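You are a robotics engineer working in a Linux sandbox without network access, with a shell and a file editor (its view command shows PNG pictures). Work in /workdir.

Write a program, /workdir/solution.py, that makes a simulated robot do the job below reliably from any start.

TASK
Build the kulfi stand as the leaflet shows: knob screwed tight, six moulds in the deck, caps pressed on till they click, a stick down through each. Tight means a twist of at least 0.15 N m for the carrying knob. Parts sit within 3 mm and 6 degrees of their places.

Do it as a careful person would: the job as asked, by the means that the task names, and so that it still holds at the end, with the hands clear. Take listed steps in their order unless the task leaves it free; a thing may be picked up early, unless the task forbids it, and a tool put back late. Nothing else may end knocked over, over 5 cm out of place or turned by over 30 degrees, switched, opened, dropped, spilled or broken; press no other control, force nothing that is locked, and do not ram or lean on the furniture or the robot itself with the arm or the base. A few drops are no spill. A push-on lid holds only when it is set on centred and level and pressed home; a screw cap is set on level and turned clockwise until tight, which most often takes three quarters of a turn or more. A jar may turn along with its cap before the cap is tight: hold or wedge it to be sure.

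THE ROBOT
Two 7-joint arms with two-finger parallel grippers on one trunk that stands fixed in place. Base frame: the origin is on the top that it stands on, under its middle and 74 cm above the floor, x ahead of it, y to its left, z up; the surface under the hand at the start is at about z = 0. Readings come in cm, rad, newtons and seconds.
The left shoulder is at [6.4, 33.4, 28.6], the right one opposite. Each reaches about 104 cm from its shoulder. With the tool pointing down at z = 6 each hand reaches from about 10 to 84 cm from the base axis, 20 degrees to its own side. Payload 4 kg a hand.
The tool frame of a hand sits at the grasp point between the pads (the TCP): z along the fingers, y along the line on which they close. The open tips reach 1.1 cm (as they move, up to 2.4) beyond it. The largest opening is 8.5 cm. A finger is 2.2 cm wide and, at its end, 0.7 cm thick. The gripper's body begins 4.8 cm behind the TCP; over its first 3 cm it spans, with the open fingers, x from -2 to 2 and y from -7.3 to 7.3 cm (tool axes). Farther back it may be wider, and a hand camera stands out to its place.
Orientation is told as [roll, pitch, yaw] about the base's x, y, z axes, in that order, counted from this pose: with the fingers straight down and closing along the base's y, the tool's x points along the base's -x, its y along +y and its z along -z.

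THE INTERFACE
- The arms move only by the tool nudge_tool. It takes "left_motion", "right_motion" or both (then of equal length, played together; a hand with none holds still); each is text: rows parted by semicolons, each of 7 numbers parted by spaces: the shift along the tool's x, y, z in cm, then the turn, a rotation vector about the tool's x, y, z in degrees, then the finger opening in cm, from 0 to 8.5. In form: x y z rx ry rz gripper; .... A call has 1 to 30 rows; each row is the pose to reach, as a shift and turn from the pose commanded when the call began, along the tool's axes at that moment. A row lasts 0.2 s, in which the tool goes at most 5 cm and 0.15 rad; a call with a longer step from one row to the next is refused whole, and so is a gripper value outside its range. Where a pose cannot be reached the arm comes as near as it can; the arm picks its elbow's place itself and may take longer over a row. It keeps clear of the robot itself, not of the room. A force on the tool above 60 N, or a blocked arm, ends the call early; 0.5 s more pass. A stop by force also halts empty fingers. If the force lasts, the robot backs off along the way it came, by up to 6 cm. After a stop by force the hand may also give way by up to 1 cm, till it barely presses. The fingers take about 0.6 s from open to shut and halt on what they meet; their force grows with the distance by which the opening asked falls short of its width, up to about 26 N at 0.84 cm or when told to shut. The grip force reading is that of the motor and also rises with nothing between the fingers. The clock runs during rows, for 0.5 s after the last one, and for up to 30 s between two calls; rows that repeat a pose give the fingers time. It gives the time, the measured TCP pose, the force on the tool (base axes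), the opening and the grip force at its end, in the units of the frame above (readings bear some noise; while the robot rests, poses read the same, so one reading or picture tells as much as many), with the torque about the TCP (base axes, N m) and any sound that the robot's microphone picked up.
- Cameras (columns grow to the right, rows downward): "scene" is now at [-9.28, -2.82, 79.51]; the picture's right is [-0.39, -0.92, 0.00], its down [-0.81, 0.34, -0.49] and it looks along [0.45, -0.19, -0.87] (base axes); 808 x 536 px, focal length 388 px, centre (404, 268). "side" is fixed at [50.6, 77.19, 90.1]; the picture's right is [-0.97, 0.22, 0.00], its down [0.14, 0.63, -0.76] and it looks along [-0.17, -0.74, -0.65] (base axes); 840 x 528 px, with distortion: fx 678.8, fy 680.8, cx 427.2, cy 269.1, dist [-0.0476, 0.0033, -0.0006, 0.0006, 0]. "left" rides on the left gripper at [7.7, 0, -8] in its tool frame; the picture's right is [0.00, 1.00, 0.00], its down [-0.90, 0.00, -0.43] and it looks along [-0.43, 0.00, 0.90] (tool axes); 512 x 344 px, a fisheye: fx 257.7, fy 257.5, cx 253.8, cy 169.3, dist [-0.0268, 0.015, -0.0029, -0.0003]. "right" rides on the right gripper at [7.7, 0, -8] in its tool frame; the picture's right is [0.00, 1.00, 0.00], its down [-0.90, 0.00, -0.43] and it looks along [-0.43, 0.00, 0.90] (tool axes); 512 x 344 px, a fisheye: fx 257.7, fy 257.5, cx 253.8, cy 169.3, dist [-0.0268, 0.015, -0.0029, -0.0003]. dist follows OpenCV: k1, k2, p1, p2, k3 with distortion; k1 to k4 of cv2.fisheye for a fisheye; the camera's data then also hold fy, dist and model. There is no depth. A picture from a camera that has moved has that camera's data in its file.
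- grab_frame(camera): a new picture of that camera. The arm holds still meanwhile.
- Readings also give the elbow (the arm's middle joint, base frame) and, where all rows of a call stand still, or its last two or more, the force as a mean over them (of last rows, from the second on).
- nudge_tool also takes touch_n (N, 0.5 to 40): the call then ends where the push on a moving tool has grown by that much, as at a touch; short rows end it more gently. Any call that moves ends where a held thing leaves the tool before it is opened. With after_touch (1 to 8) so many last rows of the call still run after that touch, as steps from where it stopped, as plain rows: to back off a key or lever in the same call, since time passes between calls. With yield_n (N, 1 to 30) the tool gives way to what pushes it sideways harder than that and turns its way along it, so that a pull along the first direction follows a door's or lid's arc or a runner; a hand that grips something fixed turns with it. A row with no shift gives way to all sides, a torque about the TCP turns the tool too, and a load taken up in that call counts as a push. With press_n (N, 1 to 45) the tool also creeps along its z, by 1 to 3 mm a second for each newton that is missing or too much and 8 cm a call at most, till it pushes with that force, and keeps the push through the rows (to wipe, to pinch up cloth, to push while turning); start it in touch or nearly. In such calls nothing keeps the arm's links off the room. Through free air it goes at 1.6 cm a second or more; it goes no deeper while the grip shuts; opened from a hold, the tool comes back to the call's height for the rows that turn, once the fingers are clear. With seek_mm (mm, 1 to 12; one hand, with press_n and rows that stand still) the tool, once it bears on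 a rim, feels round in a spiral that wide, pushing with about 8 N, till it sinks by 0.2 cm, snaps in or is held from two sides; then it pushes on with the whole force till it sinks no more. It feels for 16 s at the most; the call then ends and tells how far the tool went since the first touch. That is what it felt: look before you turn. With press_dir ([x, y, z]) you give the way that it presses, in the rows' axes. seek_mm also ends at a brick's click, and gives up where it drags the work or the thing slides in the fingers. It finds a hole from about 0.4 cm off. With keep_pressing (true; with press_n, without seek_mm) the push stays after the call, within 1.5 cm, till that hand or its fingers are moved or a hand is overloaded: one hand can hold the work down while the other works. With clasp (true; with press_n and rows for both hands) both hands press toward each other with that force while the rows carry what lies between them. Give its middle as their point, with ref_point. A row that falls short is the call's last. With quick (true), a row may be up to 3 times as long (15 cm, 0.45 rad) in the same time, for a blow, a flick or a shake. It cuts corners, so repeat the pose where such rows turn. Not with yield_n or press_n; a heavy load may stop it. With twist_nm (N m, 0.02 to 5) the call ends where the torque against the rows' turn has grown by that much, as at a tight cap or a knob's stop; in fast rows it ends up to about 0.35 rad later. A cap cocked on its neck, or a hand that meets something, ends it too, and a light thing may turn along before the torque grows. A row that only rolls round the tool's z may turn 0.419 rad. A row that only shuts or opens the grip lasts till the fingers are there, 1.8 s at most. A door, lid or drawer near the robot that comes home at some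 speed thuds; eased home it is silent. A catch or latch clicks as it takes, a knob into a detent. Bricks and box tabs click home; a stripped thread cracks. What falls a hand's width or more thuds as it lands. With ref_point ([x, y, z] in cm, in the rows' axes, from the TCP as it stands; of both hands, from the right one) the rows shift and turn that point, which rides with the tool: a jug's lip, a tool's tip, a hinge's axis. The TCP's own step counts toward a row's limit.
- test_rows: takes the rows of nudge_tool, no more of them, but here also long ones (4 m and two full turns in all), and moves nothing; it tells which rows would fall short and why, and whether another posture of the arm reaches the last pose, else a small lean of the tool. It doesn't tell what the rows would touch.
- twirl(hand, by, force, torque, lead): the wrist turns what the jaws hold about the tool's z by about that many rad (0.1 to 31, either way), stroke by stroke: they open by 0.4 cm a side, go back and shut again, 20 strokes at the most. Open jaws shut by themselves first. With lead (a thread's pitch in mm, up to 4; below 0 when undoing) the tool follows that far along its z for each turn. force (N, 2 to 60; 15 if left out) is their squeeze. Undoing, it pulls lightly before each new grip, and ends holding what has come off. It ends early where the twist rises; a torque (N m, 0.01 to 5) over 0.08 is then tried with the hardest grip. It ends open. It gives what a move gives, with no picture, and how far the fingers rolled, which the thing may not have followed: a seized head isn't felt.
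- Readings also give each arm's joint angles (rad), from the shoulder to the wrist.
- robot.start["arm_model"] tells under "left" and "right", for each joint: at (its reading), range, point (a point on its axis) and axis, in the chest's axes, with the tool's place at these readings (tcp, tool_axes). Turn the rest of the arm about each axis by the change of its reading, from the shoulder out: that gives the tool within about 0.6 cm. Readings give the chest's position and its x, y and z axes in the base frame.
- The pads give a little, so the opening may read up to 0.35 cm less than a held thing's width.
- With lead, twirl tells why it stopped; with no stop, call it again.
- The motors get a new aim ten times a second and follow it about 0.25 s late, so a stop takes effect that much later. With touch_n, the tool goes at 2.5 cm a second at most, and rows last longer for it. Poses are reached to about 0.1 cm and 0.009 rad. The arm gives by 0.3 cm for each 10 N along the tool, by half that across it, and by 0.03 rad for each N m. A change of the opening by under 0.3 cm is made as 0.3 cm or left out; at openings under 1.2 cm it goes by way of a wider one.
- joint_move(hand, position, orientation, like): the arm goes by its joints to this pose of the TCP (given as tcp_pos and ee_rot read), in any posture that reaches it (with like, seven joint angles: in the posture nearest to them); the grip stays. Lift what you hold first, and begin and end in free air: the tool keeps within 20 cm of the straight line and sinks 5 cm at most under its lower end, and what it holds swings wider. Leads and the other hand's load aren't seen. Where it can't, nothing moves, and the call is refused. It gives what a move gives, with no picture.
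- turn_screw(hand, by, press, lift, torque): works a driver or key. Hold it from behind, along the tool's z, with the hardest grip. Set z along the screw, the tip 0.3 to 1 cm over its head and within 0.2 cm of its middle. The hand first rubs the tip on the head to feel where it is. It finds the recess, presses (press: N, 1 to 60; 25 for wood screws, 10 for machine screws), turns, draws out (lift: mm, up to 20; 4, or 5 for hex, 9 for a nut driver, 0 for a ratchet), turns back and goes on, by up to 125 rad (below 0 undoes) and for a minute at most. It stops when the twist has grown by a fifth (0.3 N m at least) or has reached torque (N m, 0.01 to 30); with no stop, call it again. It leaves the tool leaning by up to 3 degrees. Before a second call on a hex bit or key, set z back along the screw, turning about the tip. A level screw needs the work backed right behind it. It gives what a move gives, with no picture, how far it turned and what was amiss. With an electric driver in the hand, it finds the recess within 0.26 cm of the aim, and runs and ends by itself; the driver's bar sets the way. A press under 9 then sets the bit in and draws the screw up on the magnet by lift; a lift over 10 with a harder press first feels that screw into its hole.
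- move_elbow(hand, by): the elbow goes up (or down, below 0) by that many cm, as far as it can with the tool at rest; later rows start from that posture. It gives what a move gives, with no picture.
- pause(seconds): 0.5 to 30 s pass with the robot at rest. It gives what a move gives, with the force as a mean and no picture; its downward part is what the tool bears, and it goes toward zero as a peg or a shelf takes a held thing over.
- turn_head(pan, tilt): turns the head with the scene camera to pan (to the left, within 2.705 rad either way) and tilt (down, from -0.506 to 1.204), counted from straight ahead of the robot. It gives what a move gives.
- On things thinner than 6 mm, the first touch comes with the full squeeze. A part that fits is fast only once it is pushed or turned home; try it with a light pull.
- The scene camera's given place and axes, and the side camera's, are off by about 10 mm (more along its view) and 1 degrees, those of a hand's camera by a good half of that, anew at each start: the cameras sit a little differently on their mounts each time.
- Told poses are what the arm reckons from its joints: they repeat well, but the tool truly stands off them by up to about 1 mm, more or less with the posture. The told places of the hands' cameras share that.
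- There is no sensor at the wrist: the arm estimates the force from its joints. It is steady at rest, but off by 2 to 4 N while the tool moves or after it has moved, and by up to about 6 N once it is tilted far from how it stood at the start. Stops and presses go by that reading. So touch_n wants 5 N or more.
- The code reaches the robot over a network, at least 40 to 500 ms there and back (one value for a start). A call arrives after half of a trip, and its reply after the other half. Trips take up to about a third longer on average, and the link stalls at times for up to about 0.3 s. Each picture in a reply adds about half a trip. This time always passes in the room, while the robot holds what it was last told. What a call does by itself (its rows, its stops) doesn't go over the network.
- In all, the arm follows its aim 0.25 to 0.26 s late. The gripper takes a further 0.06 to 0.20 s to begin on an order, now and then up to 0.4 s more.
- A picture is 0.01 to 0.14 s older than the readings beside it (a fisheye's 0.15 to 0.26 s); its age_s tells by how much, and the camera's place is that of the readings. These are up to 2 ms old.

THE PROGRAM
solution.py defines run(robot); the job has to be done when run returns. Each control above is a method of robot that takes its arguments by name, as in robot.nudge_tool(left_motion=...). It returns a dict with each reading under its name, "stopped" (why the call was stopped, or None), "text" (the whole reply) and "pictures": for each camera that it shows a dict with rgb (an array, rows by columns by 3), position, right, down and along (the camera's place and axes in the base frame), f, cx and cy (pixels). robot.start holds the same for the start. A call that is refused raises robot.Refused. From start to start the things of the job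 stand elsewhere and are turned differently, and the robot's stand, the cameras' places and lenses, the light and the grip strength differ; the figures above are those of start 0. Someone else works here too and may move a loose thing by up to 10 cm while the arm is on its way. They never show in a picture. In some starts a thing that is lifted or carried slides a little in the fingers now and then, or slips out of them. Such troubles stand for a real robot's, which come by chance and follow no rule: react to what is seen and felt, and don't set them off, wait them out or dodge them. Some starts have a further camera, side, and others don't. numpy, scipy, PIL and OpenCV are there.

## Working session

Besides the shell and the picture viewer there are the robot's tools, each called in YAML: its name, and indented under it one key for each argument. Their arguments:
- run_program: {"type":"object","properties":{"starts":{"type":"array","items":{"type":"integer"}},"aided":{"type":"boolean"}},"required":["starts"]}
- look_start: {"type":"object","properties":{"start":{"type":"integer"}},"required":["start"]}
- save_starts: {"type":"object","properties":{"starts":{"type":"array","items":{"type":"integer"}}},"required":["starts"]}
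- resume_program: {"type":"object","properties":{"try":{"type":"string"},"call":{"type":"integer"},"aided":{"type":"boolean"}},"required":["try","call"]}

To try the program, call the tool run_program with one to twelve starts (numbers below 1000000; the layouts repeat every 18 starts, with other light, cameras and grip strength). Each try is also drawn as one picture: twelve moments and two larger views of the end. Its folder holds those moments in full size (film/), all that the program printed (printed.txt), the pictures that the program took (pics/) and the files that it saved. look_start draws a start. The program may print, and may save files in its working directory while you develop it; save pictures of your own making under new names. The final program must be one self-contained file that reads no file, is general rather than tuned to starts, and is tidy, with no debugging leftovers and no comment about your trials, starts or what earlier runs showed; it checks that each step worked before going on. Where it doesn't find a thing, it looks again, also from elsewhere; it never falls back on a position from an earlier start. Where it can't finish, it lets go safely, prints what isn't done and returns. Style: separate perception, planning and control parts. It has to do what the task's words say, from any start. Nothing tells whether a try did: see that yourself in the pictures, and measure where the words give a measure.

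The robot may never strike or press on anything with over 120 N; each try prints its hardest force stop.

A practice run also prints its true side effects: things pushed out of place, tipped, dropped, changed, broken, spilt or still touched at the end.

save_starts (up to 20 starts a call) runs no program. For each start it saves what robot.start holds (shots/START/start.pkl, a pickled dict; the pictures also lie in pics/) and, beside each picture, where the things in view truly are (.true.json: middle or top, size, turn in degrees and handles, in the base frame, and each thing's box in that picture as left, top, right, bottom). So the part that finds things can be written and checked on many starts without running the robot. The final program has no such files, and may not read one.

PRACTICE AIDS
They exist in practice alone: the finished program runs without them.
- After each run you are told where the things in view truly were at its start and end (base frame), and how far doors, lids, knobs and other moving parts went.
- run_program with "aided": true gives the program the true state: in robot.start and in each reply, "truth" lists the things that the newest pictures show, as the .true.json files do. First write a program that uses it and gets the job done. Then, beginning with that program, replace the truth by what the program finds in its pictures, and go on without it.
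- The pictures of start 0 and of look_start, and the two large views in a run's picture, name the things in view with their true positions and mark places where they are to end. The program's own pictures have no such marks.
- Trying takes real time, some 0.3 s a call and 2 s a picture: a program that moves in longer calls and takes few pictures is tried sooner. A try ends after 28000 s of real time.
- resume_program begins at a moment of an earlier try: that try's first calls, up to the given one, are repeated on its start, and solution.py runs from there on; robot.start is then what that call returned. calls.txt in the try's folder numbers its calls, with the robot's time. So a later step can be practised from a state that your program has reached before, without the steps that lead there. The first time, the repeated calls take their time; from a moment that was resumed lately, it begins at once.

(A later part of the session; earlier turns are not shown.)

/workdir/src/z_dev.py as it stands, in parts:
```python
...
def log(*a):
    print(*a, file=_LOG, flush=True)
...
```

run_program:
  starts: [18,19,20,21,22,23,24,25,26,27,28,29]
  aided: true

```text
start 18: the program ran to its end; ended at 2698 s after 1292 calls; force stops 1, the hardest at 67 N; side effects: none; picture: runs/016_start18/film.png
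truly, at the start (base frame, cm): kulfi stand base middle [37.8, -23.0, 4.4], turned -90.0 degrees; six-hole deck middle [48.6, 7.3, 1.1], turned -91.0 degrees; kulfi mould middle [7.6, -13.6, 4.3], turned -82.0 degrees; bamboo stick middle [47.2, -48.8, 7.4], turned 85.0 degrees; kulfi mould middle [47.4, -6.7, 4.3], turned -73.0 degrees; bamboo stick middle [46.8, -53.3, 7.4], turned 85.0 degrees; kulfi mould middle [9.5, 3.3, 4.3], turned 13.0 degrees; bamboo stick middle [46.4, -57.7, 7.4], turned 85.0 degrees; kulfi mould middle [32.0, 1.2, 4.3], turned -90.0 degrees; bamboo stick middle [51.2, -49.1, 7.4], turned 85.0 degrees; kulfi mould middle [39.9, -9.3, 4.3], turned 159.0 degrees; bamboo stick middle [50.8, -53.6, 7.4], turned 85.0 degrees; kulfi mould middle [25.9, -3.0, 4.3], turned -86.0 degrees; bamboo stick middle [50.4, -58.1, 7.4], turned 85.0 degrees; carrying knob middle [42.8, -39.4, 1.4], turned -77.0 degrees; mould cap middle [15.2, -24.1, 1.0], turned 163.0 degrees
truly, at the end (base frame, cm): kulfi stand base middle [34.7, -14.6, 4.7], turned 152.0 degrees; six-hole deck middle [34.6, -14.6, 6.8], turned 125.0 degrees; kulfi mould middle [41.1, 16.2, 1.9], turned 77.0 degrees; bamboo stick middle [42.9, -20.9, 0.3], turned -162.0 degrees; kulfi mould middle [52.0, 6.2, 1.9], turned -47.0 degrees; bamboo stick middle [32.8, -5.0, 0.7], turned 88.0 degrees; kulfi mould middle [64.7, 18.5, 1.9], turned 68.0 degrees; bamboo stick middle [33.9, -3.2, 0.3], turned 84.0 degrees; kulfi mould middle [50.4, -5.8, 1.9], turned 127.0 degrees; bamboo stick middle [35.7, -10.9, 0.3], turned -2.0 degrees; kulfi mould middle [34.7, 1.0, 1.7], turned 138.0 degrees; bamboo stick middle [30.4, 0.7, 2.4], turned -87.0 degrees; kulfi mould middle [52.4, -11.3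, 1.9], turned -59.0 degrees; bamboo stick middle [30.0, -3.6, 0.6], turned -96.0 degrees; carrying knob middle [34.5, -14.6, 9.3], turned -52.0 degrees; mould cap middle [37.0, 14.2, 2.6], turned -101.0 degrees
Setback: the mould DROP.
GIVE UP mould a mould can't be found
Setback: the mould DROP.
Setback: the cap DROP.
Setback: the cap DROP.
Setback: the cap DROP.
Setback: the stick DROP.
Setback: the cap can't be seen.
Setback: the cap can't be seen.
Setback: the cap can't be seen.
Setback: the cap can't be seen.
Setback: the cap can't be seen.
Setback: the cap can't be seen.
Setback: the cap can't be seen.
Setback: the cap can't be seen.
GIVE UP stick the same step fails again and again
Setback: the cap can't be seen.
Setback: the cap can't be seen.
Setback: the cap can't be seen.
Setback: the cap can't be seen.
Setback: the cap can't be seen.
Setback: the cap can't be seen.
Setback: the cap can't be seen.
Setback: the cap can't be seen.
Setback: the cap can't be seen.
GIVE UP stick the same step fails again and again
Setback: the stick DROP.
Setback: the cap can't be seen.
Setback: the cap can't be seen.
Setback: the cap can't be seen.
Setback: the cap can't be seen.
Setback: the cap can't be seen.
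Setback: the cap can't be seen.
Setback: the cap can't be seen.
Setback: the cap can't be seen.
GIVE UP stick the same step fails again and again
Setback: the cap can't be seen.
Setback: the cap can't be seen.
Setback: the cap can't be seen.
Setback: the cap can't be seen.
Setback: the cap can't be seen.
Setback: the cap can't be seen.
Setback: the cap can't be seen.
Setback: the cap can't be seen.
Setback: the cap can't be seen.
GIVE UP stick the same step fails again and again
Setback: the stick DROP.
Setback: the cap can't be seen.
Setback: the cap can't be seen.
Setback: the cap can't be seen.
Setback: the cap can't be seen.
Setback: the cap can't be seen.
Setback: the cap can't be seen.
Setback: the cap can't be seen.
Setback: the cap can't be seen.
GIVE UP stick the same step fails again and again
Setback: the cap can't be seen.
Setback: the cap can't be seen.
Setback: the cap can't be seen.
Setback: the cap can't be seen.
Setback: the cap can't be seen.
Setback: the cap can't be seen.
Setback: the cap can't be seen.
Setback: the cap can't be seen.
Setback: the cap can't be seen.
GIVE UP stick the same step fails again and again
Stopped: the same step fails again and again. Not fitted: 6 x stick.

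start 19: the program ran to its end; ended at 1935 s after 974 calls; force stops 0; side effects: none; picture: runs/016_start19/film.png
truly, at the start (base frame, cm): kulfi stand base middle [35.0, -19.8, 4.4], turned -89.0 degrees; six-hole deck middle [45.3, 6.9, 1.1], turned -91.0 degrees; kulfi mould middle [9.7, -12.1, 4.3], turned 161.0 degrees; bamboo stick middle [39.4, -38.7, 7.4], turned 96.0 degrees; kulfi mould middle [48.5, -12.6, 4.3], turned 166.0 degrees; bamboo stick middle [39.8, -43.2, 7.4], turned 96.0 degrees; kulfi mould middle [29.6, 5.4, 4.3], turned -44.0 degrees; bamboo stick middle [40.3, -47.7, 7.4], turned 96.0 degrees; kulfi mould middle [27.8, -4.0, 4.3], turned 117.0 degrees; bamboo stick middle [43.4, -38.3, 7.4], turned 96.0 degrees; kulfi mould middle [28.5, -36.4, 4.3], turned -134.0 degrees; bamboo stick middle [43.8, -42.8, 7.4], turned 96.0 degrees; kulfi mould middle [10.9, -1.8, 4.3], turned -61.0 degrees; bamboo stick middle [44.2, -47.3, 7.4], turned 96.0 degrees; carrying knob middle [12.4, -42.6, 1.4], turned 106.0 degrees; mould cap middle [50.9, -31.3, 1.0], turned 93.0 degrees
truly, at the end (base frame, cm): kulfi stand base middle [35.0, -19.8, 4.4], turned -89.0 degrees; six-hole deck middle [34.9, -19.8, 6.5], turned -112.0 degrees; kulfi mould middle [29.7, -23.9, 4.9], turned 148.0 degrees; bamboo stick middle [40.9, -22.2, 7.8], turned 134.0 degrees; kulfi mould middle [41.0, -22.3, 4.9], turned 146.0 degrees; bamboo stick middle [29.8, -23.9, 7.8], turned 133.0 degrees; kulfi mould middle [40.1, -15.7, 4.9], turned 149.0 degrees; bamboo stick middle [40.3, -47.6, 7.4], turned 96.0 degrees; kulfi mould middle [36.4, -9.5, 1.8], turned 89.0 degrees; bamboo stick middle [40.1, -15.7, 7.8], turned 84.0 degrees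; kulfi mould middle [34.1, -13.2, 4.9], turned -13.0 degrees; bamboo stick middle [34.1, -13.2, 7.8], turned 22.0 degrees; kulfi mould middle [28.8, -17.3, 4.9], turned -40.0 degrees; bamboo stick middle [28.7, -17.4, 7.8], turned -83.0 degrees; carrying knob middle [35.0, -19.8, 9.0], turned -107.0 degrees; mould cap middle [29.7, -23.9, 9.4], turned -1.0 degrees
Setback: the knob DROP.
Setback: the mould DROP.
Setback: the mould isn't where it was.
Setback: the left hand didn't get where it was sent.
Setback: the left hand can't reach the stand.
Setback: the mould isn't where it was.
Setback: the mould DROP.
GIVE UP mould no hand can get at a mould
Setback: the cap DROP.
Setback: the cap DROP.
Setback: the cap DROP.
Setback: the stick DROP.
Setback: the stick DROP.
Setback: the stick DROP.
The kulfi stand is built.

start 20: the program ran to its end; ended at 2134 s after 984 calls; force stops 0; side effects: none; picture: runs/016_start20/film.png
truly, at the start (base frame, cm): kulfi stand base middle [42.0, 0.9, 4.4], turned -1.0 degrees; six-hole deck middle [41.6, 33.4, 1.1], turned 94.0 degrees; kulfi mould middle [13.8, 8.1, 4.3], turned 149.0 degrees; bamboo stick middle [42.4, -17.7, 7.4], turned 92.0 degrees; kulfi mould middle [10.1, 22.1, 4.3], turned 158.0 degrees; bamboo stick middle [42.6, -22.2, 7.4], turned 92.0 degrees; kulfi mould middle [24.0, 38.3, 4.3], turned -9.0 degrees; bamboo stick middle [42.8, -26.7, 7.4], turned 92.0 degrees; kulfi mould middle [36.3, 18.6, 4.3], turned 132.0 degrees; bamboo stick middle [46.4, -17.5, 7.4], turned 92.0 degrees; kulfi mould middle [27.1, 7.6, 4.3], turned -106.0 degrees; bamboo stick middle [46.6, -22.0, 7.4], turned 92.0 degrees; kulfi mould middle [25.5, 14.7, 4.3], turned 85.0 degrees; bamboo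 stick middle [46.8, -26.5, 7.4], turned 92.0 degrees; carrying knob middle [31.1, -12.4, 1.4], turned 66.0 degrees; mould cap middle [25.7, -29.0, 1.0], turned 113.0 degrees
truly, at the end (base frame, cm): kulfi stand base middle [41.9, 1.1, 4.4], turned -1.0 degrees; six-hole deck middle [41.9, 1.0, 6.5], turned 52.0 degrees; kulfi mould middle [36.7, 5.1, 4.9], turned 74.0 degrees; bamboo stick middle [47.1, -3.0, 7.8], turned 83.0 degrees; kulfi mould middle [35.8, -1.5, 4.9], turned -176.0 degrees; bamboo stick middle [36.7, 5.1, 7.8], turned 128.0 degrees; kulfi mould middle [47.7, 17.5, 1.7], turned -126.0 degrees; bamboo stick middle [43.1, 7.6, 7.8], turned 88.0 degrees; kulfi mould middle [48.1, 3.5, 4.9], turned 176.0 degrees; bamboo stick middle [48.1, 3.4, 7.8], turned 75.0 degrees; kulfi mould middle [47.1, -3.0, 4.9], turned -99.0 degrees; bamboo stick middle [35.8, -1.6, 7.8], turned 74.0 degrees; kulfi mould middle [43.0, 7.6, 4.9], turned 58.0 degrees; bamboo stick middle [46.8, -26.7, 7.4], turned 92.0 degrees; carrying knob middle [41.9, 1.1, 9.0], turned -147.0 degrees; mould cap middle [43.0, 7.6, 9.4], turned 104.0 degrees
Setback: the mould DROP.
Setback: the mould DROP.
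Setback: the left hand didn't get where it was sent.
Setback: joint_move was refused: it found no way there; nothing moved.
Setback: joint_move was refused: it found no way there; nothing moved.
Setback: joint_move was refused: it found no way there; nothing moved.
Setback: joint_move was refused: it found no way there; nothing moved.
Setback: joint_move was refused: it found no way there; nothing moved.
Setback: joint_move was refused: it found no way there; nothing moved.
Setback: joint_move was refused: it found no way there; nothing moved.
Setback: the mould has slipped out of the fingers.
GIVE UP mould the same step fails again and again
Setback: the cap DROP.
Setback: the cap couldn't be gripped.
Setback: the cap DROP.
Setback: the cap DROP.
Setback: the stick DROP.
Setback: the stick DROP.
Setback: the left hand didn't get where it was sent.
Setback: the stick couldn't be gripped.
Setback: the stick DROP.
Setback: the stick didn't go in.
The kulfi stand is built.

start 21: the program ran to its end; ended at 2411 s after 1313 calls; force stops 0; side effects: none; picture: runs/016_start21/film.png
truly, at the start (base frame, cm): kulfi stand base middle [37.4, -17.7, 4.4], turned -88.0 degrees; six-hole deck middle [45.3, 12.2, 1.1], turned -91.0 degrees; kulfi mould middle [24.6, 21.0, 4.3], turned -4.0 degrees; bamboo stick middle [44.8, -32.9, 7.4], turned 82.0 degrees; kulfi mould middle [11.5, -4.5, 4.3], turned 37.0 degrees; bamboo stick middle [44.1, -37.4, 7.4], turned 82.0 degrees; kulfi mould middle [3.5, 8.1, 4.3], turned 88.0 degrees; bamboo stick middle [43.5, -41.8, 7.4], turned 82.0 degrees; kulfi mould middle [21.5, 0.6, 4.3], turned -179.0 degrees; bamboo stick middle [48.7, -33.5, 7.4], turned 82.0 degrees; kulfi mould middle [23.0, 7.5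, 4.3], turned 133.0 degrees; bamboo stick middle [48.1, -37.9, 7.4], turned 82.0 degrees; kulfi mould middle [42.6, -1.9, 4.3], turned 132.0 degrees; bamboo stick middle [47.5, -42.4, 7.4], turned 82.0 degrees; carrying knob middle [49.6, -2.6, 1.4], turned -16.0 degrees; mould cap middle [18.4, -34.3, 1.0], turned -34.0 degrees
truly, at the end (base frame, cm): kulfi stand base middle [37.4, -17.5, 4.4], turned -88.0 degrees; six-hole deck middle [37.4, -17.5, 6.5], turned -117.0 degrees; kulfi mould middle [31.8, -21.1, 4.9], turned -15.0 degrees; bamboo stick middle [43.2, -20.4, 7.8], turned 66.0 degrees; kulfi mould middle [31.5, -14.5, 4.9], turned 109.0 degrees; bamboo stick middle [42.9, -13.9, 7.8], turned 108.0 degrees; kulfi mould middle [37.7, -24.2, 4.9], turned 66.0 degrees; bamboo stick middle [42.1, -26.5, 5.8], turned 46.0 degrees; kulfi mould middle [37.0, -10.8, 4.9], turned -129.0 degrees; bamboo stick middle [43.7, -16.7, 6.0], turned -69.0 degrees; kulfi mould middle [42.8, -13.9, 4.9], turned 126.0 degrees; bamboo stick middle [37.7, -24.2, 7.8], turned -11.0 degrees; kulfi mould middle [43.2, -20.4, 4.9], turned 88.0 degrees; bamboo stick middle [37.1, -10.8, 7.8], turned 108.0 degrees; carrying knob middle [37.4, -17.5, 9.0], turned -29.0 degrees; mould cap middle [31.8, -21.1, 9.4], turned -80.0 degrees
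Setback: the mould DROP.
Setback: the mould DROP.
Setback: the cap DROP.
Setback: the cap DROP.
Setback: the cap DROP.
Setback: the cap couldn't be gripped.
Setback: the stick DROP.
GIVE UP stick a stick can't be found
Setback: the stick DROP.
Setback: the stick DROP.
Setback: the stick couldn't be gripped.
Setback: the stick couldn't be gripped.
Setback: the stick couldn't be gripped.
Setback: the stick couldn't be gripped.
Setback: the stick couldn't be gripped.
Setback: the stick couldn't be gripped.
Setback: the stick couldn't be gripped.
Setback: the stick couldn't be gripped.
Setback: the stick couldn't be gripped.
Setback: the stick couldn't be gripped.
GIVE UP stick the same step fails again and again
The kulfi stand is built.

start 22: the program ran to its end; ended at 414 s after 234 calls; force stops 0; side effects: none; picture: runs/016_start22/film.png
truly, at the start (base frame, cm): kulfi stand base middle [41.7, -30.2, 4.4], turned 166.0 degrees; six-hole deck middle [47.7, 1.3, 1.1], turned -92.0 degrees; kulfi mould middle [26.1, -17.3, 4.3], turned -158.0 degrees; bamboo stick middle [43.3, -45.6, 7.4], turned 92.0 degrees; kulfi mould middle [26.4, -26.3, 4.3], turned -97.0 degrees; bamboo stick middle [43.5, -50.1, 7.4], turned 92.0 degrees; kulfi mould middle [16.5, -13.7, 4.3], turned 152.0 degrees; bamboo stick middle [43.6, -54.6, 7.4], turned 92.0 degrees; kulfi mould middle [26.4, 7.9, 4.3], turned 44.0 degrees; bamboo stick middle [47.3, -45.5, 7.4], turned 92.0 degrees; kulfi mould middle [26.1, -5.1, 4.3], turned -60.0 degrees; bamboo stick middle [47.5, -50.0, 7.4], turned 92.0 degrees; kulfi mould middle [10.9, 0.0, 4.3], turned -112.0 degrees; bamboo stick middle [47.6, -54.5, 7.4], turned 92.0 degrees; carrying knob middle [25.8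, -32.6, 1.4], turned 5.0 degrees; mould cap middle [27.0, -50.9, 1.0], turned -116.0 degrees
truly, at the end (base frame, cm): kulfi stand base middle [41.7, -30.2, 4.4], turned 166.0 degrees; six-hole deck middle [41.7, -30.1, 6.5], turned -127.0 degrees; kulfi mould middle [26.1, -17.3, 4.3], turned -158.0 degrees; bamboo stick middle [43.3, -45.6, 7.4], turned 92.0 degrees; kulfi mould middle [26.4, -26.3, 4.3], turned -97.0 degrees; bamboo stick middle [43.5, -50.1, 7.4], turned 92.0 degrees; kulfi mould middle [16.5, -13.7, 4.3], turned 152.0 degrees; bamboo stick middle [43.6, -54.6, 7.4], turned 92.0 degrees; kulfi mould middle [26.4, 7.9, 4.3], turned 44.0 degrees; bamboo stick middle [47.3, -45.5, 7.4], turned 92.0 degrees; kulfi mould middle [26.1, -5.1, 4.3], turned -60.0 degrees; bamboo stick middle [47.5, -50.0, 7.4], turned 92.0 degrees; kulfi mould middle [10.9, 0.0, 4.3], turned -112.0 degrees; bamboo stick middle [47.6, -54.5, 7.4], turned 92.0 degrees; carrying knob middle [23.4, -31.9, 1.5], turned 71.0 degrees; mould cap middle [27.0, -50.9, 1.0], turned -116.0 degrees
Setback: the deck DROP.
Setback: the knob DROP.
Setback: the knob isn't where it was.
Setback: the knob isn't where it was.
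Setback: the knob isn't where it was.
Setback: the knob isn't where it was.
Setback: the knob isn't where it was.
Setback: the knob isn't where it was.
GIVE UP knob no hand can get at a knob
Stopped: no hand can get at a knob. Not fitted: 1 x knob, 6 x mould, 6 x cap, 6 x stick.

start 23: the program ran to its end; ended at 837 s after 533 calls; force stops 0; side effects: mill collar was pushed out of place; picture: runs/016_start23/film.png
truly, at the start (base frame, cm): kulfi stand base middle [39.5, -41.4, 4.4], turned 173.0 degrees; six-hole deck middle [45.5, -7.4, 1.1], turned -93.0 degrees; kulfi mould middle [34.9, -23.0, 4.3], turned -85.0 degrees; bamboo stick middle [42.9, -57.5, 7.4], turned 84.0 degrees; kulfi mould middle [15.2, -6.4, 4.3], turned 51.0 degrees; bamboo stick middle [42.4, -62.0, 7.4], turned 84.0 degrees; kulfi mould middle [24.8, -24.8, 4.3], turned -130.0 degrees; bamboo stick middle [42.0, -66.4, 7.4], turned 84.0 degrees; kulfi mould middle [29.2, -9.0, 4.3], turned 89.0 degrees; bamboo stick middle [46.9, -57.9, 7.4], turned 84.0 degrees; kulfi mould middle [21.5, -34.4, 4.3], turned -21.0 degrees; bamboo stick middle [46.4, -62.4, 7.4], turned 84.0 degrees; kulfi mould middle [12.6, -20.7, 4.3], turned -29.0 degrees; bamboo stick middle [45.9, -66.8, 7.4], turned 84.0 degrees; carrying knob middle [51.5, -75.8, 1.4], turned -154.0 degrees; mould cap middle [24.6, -75.2, 1.0], turned 0.0 degrees
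truly, at the end (base frame, cm): kulfi stand base middle [39.5, -41.4, 4.4], turned 173.0 degrees; six-hole deck middle [39.4, -41.4, 6.5], turned -140.0 degrees; kulfi mould middle [34.9, -23.0, 4.3], turned -85.0 degrees; bamboo stick middle [42.9, -57.5, 7.4], turned 84.0 degrees; kulfi mould middle [15.2, -6.4, 4.3], turned 51.0 degrees; bamboo stick middle [42.4, -62.0, 7.4], turned 84.0 degrees; kulfi mould middle [24.8, -24.8, 4.3], turned -130.0 degrees; bamboo stick middle [42.0, -66.4, 7.4], turned 84.0 degrees; kulfi mould middle [29.2, -9.0, 4.3], turned 89.0 degrees; bamboo stick middle [46.8, -57.9, 7.4], turned 84.0 degrees; kulfi mould middle [21.5, -34.4, 4.3], turned -21.0 degrees; bamboo stick middle [46.4, -62.4, 7.4], turned 84.0 degrees; kulfi mould middle [12.6, -20.7, 4.3], turned -29.0 degrees; bamboo stick middle [45.9, -66.8, 7.4], turned 84.0 degrees; carrying knob middle [50.5, -59.3, 1.6], turned 47.0 degrees; mould cap middle [24.6, -75.2, 1.0], turned 0.0 degrees
Setback: the knob DROP.
Setback: the knob has slid in the fingers.
Setback: the knob has slid in the fingers.
Setback: the knob has slipped out of the fingers.
Setback: the knob has slipped out of the fingers.
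Setback: the knob has slid in the fingers.
Setback: the knob has slid in the fingers.
Setback: the knob has slid in the fingers.
Setback: the knob has slid in the fingers.
GIVE UP knob the same step fails again and again
Stopped: the same step fails again and again. Not fitted: 1 x knob, 6 x mould, 6 x cap, 6 x stick.

start 24: the program ran to its end; ended at 1988 s after 964 calls; force stops 0; side effects: none; picture: runs/016_start24/film.png
truly, at the start (base frame, cm): kulfi stand base middle [35.6, -6.0, 4.4], turned -88.0 degrees; six-hole deck middle [43.1, 27.2, 1.1], turned -93.0 degrees; kulfi mould middle [11.9, -0.5, 4.3], turned -129.0 degrees; bamboo stick middle [35.9, -27.4, 7.4], turned 98.0 degrees; kulfi mould middle [13.9, 20.3, 4.3], turned -56.0 degrees; bamboo stick middle [36.5, -31.9, 7.4], turned 98.0 degrees; kulfi mould middle [17.2, 13.0, 4.3], turned -72.0 degrees; bamboo stick middle [37.2, -36.3, 7.4], turned 98.0 degrees; kulfi mould middle [20.6, 0.0, 4.3], turned -126.0 degrees; bamboo stick middle [39.8, -26.8, 7.4], turned 98.0 degrees; kulfi mould middle [36.9, 9.5, 4.3], turned 88.0 degrees; bamboo stick middle [40.5, -31.3, 7.4], turned 98.0 degrees; kulfi mould middle [25.0, 19.6, 4.3], turned -167.0 degrees; bamboo stick middle [41.1, -35.7, 7.4], turned 98.0 degrees; carrying knob middle [44.8, 9.4, 1.4], turned -82.0 degrees; mould cap middle [11.0, -9.4, 1.0], turned 70.0 degrees
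truly, at the end (base frame, cm): kulfi stand base middle [35.6, -5.9, 4.4], turned -89.0 degrees; six-hole deck middle [35.6, -5.9, 6.5], turned -137.0 degrees; kulfi mould middle [29.1, -7.4, 4.9], turned -10.0 degrees; bamboo stick middle [40.0, -10.6, 7.8], turned -162.0 degrees; kulfi mould middle [40.1, -10.7, 4.9], turned -137.0 degrees; bamboo stick middle [37.9, -18.7, 3.6], turned 176.0 degrees; kulfi mould middle [31.0, -1.0, 4.9], turned -28.0 degrees; bamboo stick middle [31.1, -1.0, 7.8], turned 160.0 degrees; kulfi mould middle [37.5, 0.6, 4.9], turned -134.0 degrees; bamboo stick middle [42.0, -4.4, 7.8], turned 159.0 degrees; kulfi mould middle [42.0, -4.4, 4.9], turned 113.0 degrees; bamboo stick middle [37.5, 0.6, 7.8], turned -89.0 degrees; kulfi mould middle [33.6, -12.3, 4.9], turned -128.0 degrees; bamboo stick middle [33.7, -12.3, 7.8], turned 142.0 degrees; carrying knob middle [35.6, -5.9, 9.0], turned 105.0 degrees; mould cap middle [40.1, -10.7, 9.4], turned 36.0 degrees
Setback: the mould DROP.
Setback: the mould DROP.
Setback: the right hand didn't get where it was sent.
Setback: the right hand didn't get where it was sent.
Setback: the right hand didn't get where it was sent.
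Setback: the right hand can't reach the stand.
Setback: the cap DROP.
Setback: the cap DROP.
Setback: the cap DROP.
Setback: the stick DROP.
Setback: the stick DROP.
Setback: the stick couldn't be gripped.
Setback: the stick DROP.
GIVE UP stick no hand can get at a stick
The kulfi stand is built.

start 25: the program ran to its end; ended at 1980 s after 1039 calls; force stops 0; side effects: none; picture: runs/016_start25/film.png
truly, at the start (base frame, cm): kulfi stand base middle [40.9, -30.0, 4.4], turned -97.0 degrees; six-hole deck middle [48.4, 1.8, 1.1], turned -90.0 degrees; kulfi mould middle [23.7, 5.4, 4.3], turned 60.0 degrees; bamboo stick middle [41.9, -48.8, 7.4], turned 93.0 degrees; kulfi mould middle [18.3, -10.4, 4.3], turned -156.0 degrees; bamboo stick middle [42.1, -53.3, 7.4], turned 93.0 degrees; kulfi mould middle [28.0, -7.9, 4.3], turned -41.0 degrees; bamboo stick middle [42.3, -57.8, 7.4], turned 93.0 degrees; kulfi mould middle [39.7, -12.6, 4.3], turned 13.0 degrees; bamboo stick middle [45.9, -48.6, 7.4], turned 93.0 degrees; kulfi mould middle [49.1, -13.2, 4.3], turned -49.0 degrees; bamboo stick middle [46.1, -53.1, 7.4], turned 93.0 degrees; kulfi mould middle [25.9, -19.5, 4.3], turned -11.0 degrees; bamboo stick middle [46.3, -57.6, 7.4], turned 93.0 degrees; carrying knob middle [51.8, -44.0, 1.4], turned 125.0 degrees; mould cap middle [27.5, -63.9, 1.0], turned -107.0 degrees
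truly, at the end (base frame, cm): kulfi stand base middle [41.0, -30.0, 4.4], turned -98.0 degrees; six-hole deck middle [40.9, -30.0, 6.5], turned -125.0 degrees; kulfi mould middle [40.3, -36.5, 4.9], turned -73.0 degrees; bamboo stick middle [44.5, -40.7, 4.3], turned 162.0 degrees; kulfi mould middle [34.8, -32.8, 4.9], turned -166.0 degrees; bamboo stick middle [40.3, -36.5, 7.8], turned 100.0 degrees; kulfi mould middle [35.4, -26.2, 4.9], turned 85.0 degrees; bamboo stick middle [41.4, -23.4, 7.8], turned 143.0 degrees; kulfi mould middle [46.8, -27.2, 4.9], turned -142.0 degrees; bamboo stick middle [46.8, -27.2, 7.8], turned 78.0 degrees; kulfi mould middle [46.3, -33.8, 4.9], turned -86.0 degrees; bamboo stick middle [42.7, -41.1, 4.2], turned 177.0 degrees; kulfi mould middle [41.4, -23.4, 4.9], turned -110.0 degrees; bamboo stick middle [46.4, -33.7, 7.8], turned 107.0 degrees; carrying knob middle [41.0, -30.0, 9.0], turned 175.0 degrees; mould cap middle [46.4, -33.6, 9.4], turned 3.0 degrees
Setback: the mould DROP.
Setback: the mould DROP.
Setback: the cap DROP.
Setback: the cap DROP.
Setback: the cap DROP.
Setback: the cap couldn't be gripped.
Setback: the cap couldn't be gripped.
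Setback: the cap couldn't be gripped.
Setback: the cap couldn't be gripped.
Setback: the cap couldn't be gripped.
Setback: the cap couldn't be gripped.
Setback: the cap couldn't be gripped.
Setback: the cap couldn't be gripped.
Setback: the cap couldn't be gripped.
GIVE UP cap the same step fails again and again
Setback: the stick DROP.
Setback: the stick DROP.
Setback: the stick DROP.
Setback: the stick couldn't be gripped.
GIVE UP stick no hand can get at a stick
Setback: a stick was missing.
GIVE UP stick no hand can get at a stick
The kulfi stand is built.

start 26: the program ran to its end; ended at 1448 s after 860 calls; force stops 0; side effects: none; picture: runs/016_start26/film.png
truly, at the start (base frame, cm): kulfi stand base middle [36.8, -29.0, 4.4], turned -91.0 degrees; six-hole deck middle [42.7, 2.4, 1.1], turned -97.0 degrees; kulfi mould middle [18.1, -18.2, 4.3], turned -157.0 degrees; bamboo stick middle [43.3, -49.4, 7.4], turned 95.0 degrees; kulfi mould middle [31.2, -12.6, 4.3], turned 130.0 degrees; bamboo stick middle [43.6, -53.9, 7.4], turned 95.0 degrees; kulfi mould middle [1.2, -12.7, 4.3], turned 7.0 degrees; bamboo stick middle [44.0, -58.4, 7.4], turned 95.0 degrees; kulfi mould middle [14.8, -36.5, 4.3], turned 74.0 degrees; bamboo stick middle [47.3, -49.1, 7.4], turned 95.0 degrees; kulfi mould middle [38.9, -12.3, 4.3], turned 81.0 degrees; bamboo stick middle [47.6, -53.6, 7.4], turned 95.0 degrees; kulfi mould middle [24.4, -0.3, 4.3], turned 86.0 degrees; bamboo stick middle [48.0, -58.0, 7.4], turned 95.0 degrees; carrying knob middle [55.8, -59.3, 1.4], turned 154.0 degrees; mould cap middle [27.5, -46.9, 1.0], turned 0.0 degrees
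truly, at the end (base frame, cm): kulfi stand base middle [36.6, -29.0, 4.4], turned -93.0 degrees; six-hole deck middle [36.6, -28.9, 6.5], turned -137.0 degrees; kulfi mould middle [30.0, -30.4, 4.9], turned 31.0 degrees; bamboo stick middle [43.0, -27.3, 7.8], turned 143.0 degrees; kulfi mould middle [38.5, -22.6, 4.9], turned 113.0 degrees; bamboo stick middle [48.0, -33.0, 0.3], turned -23.0 degrees; kulfi mould middle [41.0, -33.7, 4.9], turned -51.0 degrees; bamboo stick middle [34.7, -35.1, 7.8], turned 125.0 degrees; kulfi mould middle [34.6, -35.1, 4.9], turned 36.0 degrees; bamboo stick middle [39.1, -27.0, 6.0], turned -139.0 degrees; kulfi mould middle [43.0, -27.4, 4.9], turned 57.0 degrees; bamboo stick middle [41.0, -33.7, 7.8], turned 119.0 degrees; kulfi mould middle [32.0, -24.0, 4.9], turned 10.0 degrees; bamboo stick middle [38.5, -22.5, 7.8], turned 132.0 degrees; carrying knob middle [36.6, -29.0, 9.0], turned -82.0 degrees; mould cap middle [43.0, -27.4, 9.4], turned 19.0 degrees
Setback: the knob DROP.
Setback: the mould DROP.
Setback: the left hand didn't get where it was sent.
Setback: the left hand can't reach the stand.
Setback: the mould DROP.
Setback: the cap DROP.
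Setback: the cap DROP.
Setback: the cap DROP.
Setback: the stick DROP.
Setback: the stick DROP.
GIVE UP stick a stick can't be found
Setback: the stick DROP.
GIVE UP stick no hand can get at a stick
The kulfi stand is built.

start 27: the program ran to its end; ended at 1147 s after 673 calls; force stops 0; side effects: none; picture: runs/016_start27/film.png
truly, at the start (base frame, cm): kulfi stand base middle [39.5, -9.2, 4.4], turned -86.0 degrees; six-hole deck middle [49.5, 23.2, 1.1], turned -89.0 degrees; kulfi mould middle [33.6, 9.8, 4.3], turned -12.0 degrees; bamboo stick middle [34.7, -32.4, 7.4], turned 100.0 degrees; kulfi mould middle [40.8, 6.4, 4.3], turned 6.0 degrees; bamboo stick middle [35.4, -36.8, 7.4], turned 100.0 degrees; kulfi mould middle [29.7, 21.7, 4.3], turned -106.0 degrees; bamboo stick middle [36.2, -41.3, 7.4], turned 100.0 degrees; kulfi mould middle [18.5, -7.0, 4.3], turned -6.0 degrees; bamboo stick middle [38.6, -31.7, 7.4], turned 100.0 degrees; kulfi mould middle [14.5, 6.0, 4.3], turned 66.0 degrees; bamboo stick middle [39.4, -36.1, 7.4], turned 100.0 degrees; kulfi mould middle [22.5, 10.3, 4.3], turned -11.0 degrees; bamboo stick middle [40.2, -40.6, 7.4], turned 100.0 degrees; carrying knob middle [46.4, -27.8, 1.4], turned 0.0 degrees; mould cap middle [15.2, -44.3, 1.0], turned 49.0 degrees
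truly, at the end (base frame, cm): kulfi stand base middle [39.5, -9.2, 4.4], turned -86.0 degrees; six-hole deck middle [39.5, -9.2, 6.5], turned -125.0 degrees; kulfi mould middle [33.6, 9.8, 4.3], turned -12.0 degrees; bamboo stick middle [34.7, -32.4, 7.4], turned 100.0 degrees; kulfi mould middle [40.8, 6.4, 4.3], turned 6.0 degrees; bamboo stick middle [35.4, -36.8, 7.4], turned 100.0 degrees; kulfi mould middle [29.7, 21.7, 4.3], turned -106.0 degrees; bamboo stick middle [36.2, -41.3, 7.4], turned 100.0 degrees; kulfi mould middle [18.5, -7.0, 4.3], turned -6.0 degrees; bamboo stick middle [38.6, -31.7, 7.4], turned 100.0 degrees; kulfi mould middle [14.5, 6.0, 4.3], turned 66.0 degrees; bamboo stick middle [39.4, -36.1, 7.4], turned 100.0 degrees; kulfi mould middle [22.5, 10.3, 4.3], turned -11.0 degrees; bamboo stick middle [40.2, -40.6, 7.4], turned 100.0 degrees; carrying knob middle [27.0, 1.7, 1.5], turned -8.0 degrees; mould cap middle [15.2, -44.3, 1.0], turned 49.0 degrees
Setback: the knob DROP.
Setback: the knob didn't go in.
Setback: the knob didn't go in.
Setback: the knob didn't go in.
Setback: the knob couldn't be gripped.
Setback: the knob didn't go in.
Setback: the knob didn't go in.
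Setback: the knob has slid in the fingers.
Setback: the knob has slid in the fingers.
GIVE UP knob the same step fails again and again
Stopped: the same step fails again and again. Not fitted: 1 x knob, 6 x mould, 6 x cap, 6 x stick.

start 28: the program ran to its end; ended at 1396 s after 809 calls; force stops 0; side effects: none; picture: runs/016_start28/film.png
truly, at the start (base frame, cm): kulfi stand base middle [39.7, -54.0, 4.4], turned -170.0 degrees; six-hole deck middle [48.4, -17.2, 1.1], turned -97.0 degrees; kulfi mould middle [13.7, -20.9, 4.3], turned 14.0 degrees; bamboo stick middle [42.8, -70.5, 7.4], turned 90.0 degrees; kulfi mould middle [34.9, -33.0, 4.3], turned -53.0 degrees; bamboo stick middle [42.8, -75.0, 7.4], turned 90.0 degrees; kulfi mould middle [28.4, -13.4, 4.3], turned -6.0 degrees; bamboo stick middle [42.8, -79.5, 7.4], turned 90.0 degrees; kulfi mould middle [23.8, -28.7, 4.3], turned 108.0 degrees; bamboo stick middle [46.8, -70.5, 7.4], turned 90.0 degrees; kulfi mould middle [16.8, -7.5, 4.3], turned -136.0 degrees; bamboo stick middle [46.8, -75.0, 7.4], turned 90.0 degrees; kulfi mould middle [23.8, -42.8, 4.3], turned 114.0 degrees; bamboo stick middle [46.8, -79.5, 7.4], turned 90.0 degrees; carrying knob middle [46.9, -35.8, 1.4], turned -15.0 degrees; mould cap middle [26.4, -75.7, 1.0], turned 133.0 degrees
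truly, at the end (base frame, cm): kulfi stand base middle [39.7, -54.0, 4.4], turned -170.0 degrees; six-hole deck middle [39.8, -54.0, 6.5], turned -149.0 degrees; kulfi mould middle [43.2, -59.6, 4.9], turned -68.0 degrees; bamboo stick middle [46.4, -53.8, 7.8], turned 106.0 degrees; kulfi mould middle [46.3, -53.9, 4.9], turned -84.0 degrees; bamboo stick middle [42.9, -48.1, 7.8], turned 77.0 degrees; kulfi mould middle [42.9, -48.1, 4.9], turned -137.0 degrees; bamboo stick middle [38.7, -70.6, 0.3], turned 1.0 degrees; kulfi mould middle [33.2, -54.2, 4.9], turned 125.0 degrees; bamboo stick middle [43.6, -52.2, 6.0], turned -30.0 degrees; kulfi mould middle [36.3, -48.3, 4.9], turned 133.0 degrees; bamboo stick middle [43.3, -59.7, 7.8], turned 100.0 degrees; kulfi mould middle [36.6, -59.8, 4.9], turned 60.0 degrees; bamboo stick middle [36.6, -59.7, 7.8], turned 100.0 degrees; carrying knob middle [39.7, -54.0, 9.0], turned 101.0 degrees; mould cap middle [42.9, -48.1, 9.4], turned 170.0 degrees
Setback: the deck DROP.
Setback: the mould DROP.
Setback: the mould DROP.
Setback: the cap DROP.
Setback: the cap DROP.
Setback: the cap DROP.
Setback: the stick DROP.
GIVE UP stick a stick can't be found
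Setback: the stick DROP.
Setback: the stick DROP.
GIVE UP stick no hand can get at a stick
The kulfi stand is built.

start 29: the program ran to its end; ended at 1246 s after 887 calls; force stops 0; side effects: none; picture: runs/016_start29/film.png
truly, at the start (base frame, cm): kulfi stand base middle [40.3, -20.8, 4.4], turned -87.0 degrees; six-hole deck middle [51.4, 13.1, 1.1], turned -94.0 degrees; kulfi mould middle [25.1, -24.6, 4.3], turned 179.0 degrees; bamboo stick middle [44.2, -37.1, 7.4], turned 99.0 degrees; kulfi mould middle [29.5, 4.2, 4.3], turned 32.0 degrees; bamboo stick middle [44.9, -41.5, 7.4], turned 99.0 degrees; kulfi mould middle [8.2, 18.5, 4.3], turned -173.0 degrees; bamboo stick middle [45.6, -46.0, 7.4], turned 99.0 degrees; kulfi mould middle [26.1, -34.8, 4.3], turned -122.0 degrees; bamboo stick middle [48.1, -36.5, 7.4], turned 99.0 degrees; kulfi mould middle [40.0, -3.5, 4.3], turned -23.0 degrees; bamboo stick middle [48.8, -40.9, 7.4], turned 99.0 degrees; kulfi mould middle [23.8, -7.0, 4.3], turned -173.0 degrees; bamboo stick middle [49.5, -45.4, 7.4], turned 99.0 degrees; carrying knob middle [13.4, -40.1, 1.4], turned -160.0 degrees; mould cap middle [25.4, -16.1, 1.0], turned 175.0 degrees
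truly, at the end (base frame, cm): kulfi stand base middle [40.4, -20.8, 4.4], turned -87.0 degrees; six-hole deck middle [40.4, -20.7, 6.5], turned -123.0 degrees; kulfi mould middle [25.1, -24.6, 4.3], turned 179.0 degrees; bamboo stick middle [44.2, -37.1, 7.4], turned 99.0 degrees; kulfi mould middle [29.5, 4.2, 4.3], turned 32.0 degrees; bamboo stick middle [44.9, -41.5, 7.4], turned 99.0 degrees; kulfi mould middle [8.2, 18.5, 4.3], turned -173.0 degrees; bamboo stick middle [45.6, -46.0, 7.4], turned 99.0 degrees; kulfi mould middle [26.1, -34.8, 4.3], turned -122.0 degrees; bamboo stick middle [48.1, -36.5, 7.4], turned 99.0 degrees; kulfi mould middle [40.0, -3.5, 4.3], turned -23.0 degrees; bamboo stick middle [48.8, -40.9, 7.4], turned 99.0 degrees; kulfi mould middle [23.8, -7.0, 4.3], turned -173.0 degrees; bamboo stick middle [49.5, -45.4, 7.4], turned 99.0 degrees; carrying knob middle [41.8, 7.8, 1.4], turned 158.0 degrees; mould cap middle [25.4, -16.1, 1.0], turned 175.0 degrees
Setback: the knob DROP.
Setback: the knob didn't go in.
Setback: the knob didn't go in.
Setback: the knob didn't go in.
Setback: the knob didn't go in.
Setback: the knob didn't go in.
Setback: the knob didn't go in.
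Setback: the knob didn't go in.
Setback: the knob didn't go in.
GIVE UP knob the same step fails again and again
Stopped: the same step fails again and again. Not fitted: 1 x knob, 6 x mould, 6 x cap, 6 x stick.
```

```bash
cd /workdir && grep -n "DROP\|GIVE\|# track\|# recognise\|# follow" runs/016_start18/log.txt | cut -c1-170 | head -20
```

```text
193:   # DROP mould mid [40.41, -15.82, 15.47] axis [0.01, 0.0, 1.0]
194:!! Setback: the mould DROP.
207:   # recognise None
208:   # follow score 0.30 [58.34, -4.98, 6.19] [0.65, 0.75, -0.05]
209:   # track None
271:   # follow score 0.21 [60.86, -2.6, 2.63] [0.99, -0.12, 0.04]
272:   # track None
283:   # recognise None
284:   # follow score 0.42 [57.05, -5.83, 4.87] [-0.34, -0.93, 0.14]
285:   # track None
286:!! GIVE UP mould a mould can't be found
351:   # DROP mould mid [9.4, -11.64, 7.24] axis [0.0, 0.0, 1.0]
352:!! Setback: the mould DROP.
364:   # recognise mould mid [10.33, -10.55, 4.25] axis [0.0, 0.0, 1.0]
496:   # DROP cap mid [35.31, -48.5, 6.53] axis [-0.0, 0.0, 1.0]
497:!! Setback: the cap DROP.
509:   # recognise None
510:   # follow score 1.24 [35.47, -48.59, 0.46] [-0.07, -0.0, 1.0]
511:   # track cap mid [35.47, -48.59, 0.5] axis [0.0, 0.0, 1.0]
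557:   # DROP cap mid [26.66, -50.07, 3.51] axis [-0.0, 0.0, 1.0]
```

View /workdir/runs/016_start18/film.png

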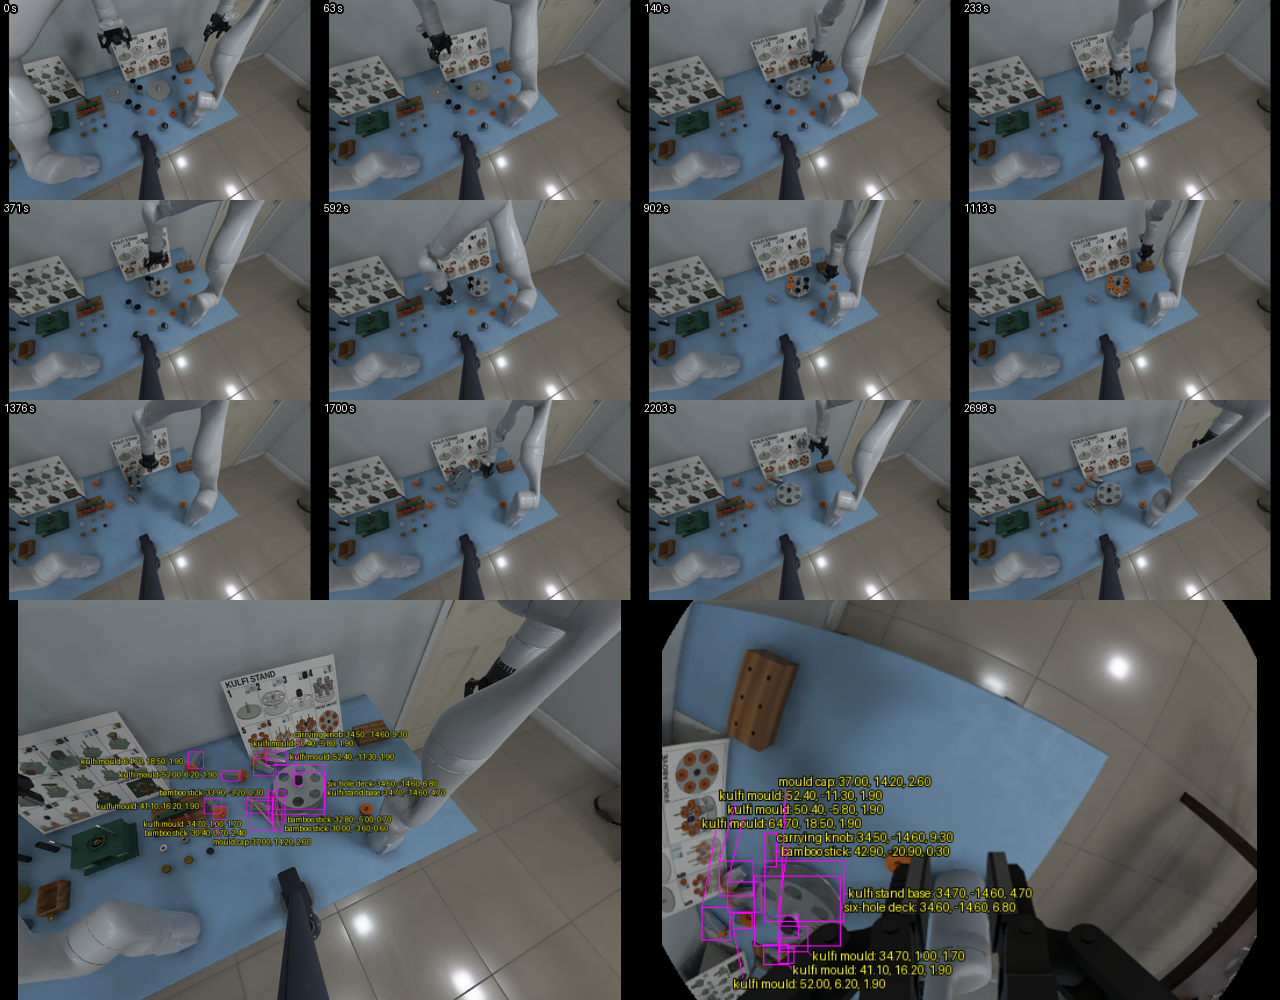

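```bash
cd /workdir && cat > lg.sh <<'EOF'
#!/bin/bash
# lg.sh dir from to [width]
awk -v a=$2 -v b=$3 '/^[0-9]+ /{n=$1} n>=a && n<=b' runs/$1/log.txt | sed 's/stopped in row \([0-9]*\) ([a-z]* hand): the force on the tool changed by as much as was asked; the commanded/touch r\1/; s/>travel>follow//; s/fit_//; s/\.0,/,/g; s/\.0\]/]/g; s/, /,/g; s/seen_in //; s/{.touch_n.: /{t/; s/work>//; s/_work2>//; s/_pick2>//; s/>_play2//g; s/ Mz -*0.0[0-9]//; s/ q3 -*0\.[01]//; s/fetch>//; s/ e[0-9][0-9] / /' | grep -v "PIC\|every row" | { if [ -z "$ALL" ]; then sed 's/ ALL .*//'; else cat; fi; } | uniq | cut -c1-${4:-200}
EOF
grep -n "force\b.*STOP\|STOP.*limit\|STOP" runs/016_start18/log.txt | grep -v "changed by as much\|twist" | cut -c1-260; grep -n "DROP stick" runs/016_start18/log.txt | head -1
```

```text
1198:779 1604s _work2>withdraw>put_aside>set_down>travel>follow>_play2>order r [38.17, -6.05, 17.72] F [2.0, -2.0, 1.0] Mz 0.22 w 0.55 q3 -0.4 q7 2.4 e64  STOP stopped in row 11 (right hand): the force on the tool passed its limit at 67 N (the readings are fro
717:   # DROP stick mid [42.78, -27.43, 18.34] axis [-0.0, 0.0, 1.0]
```

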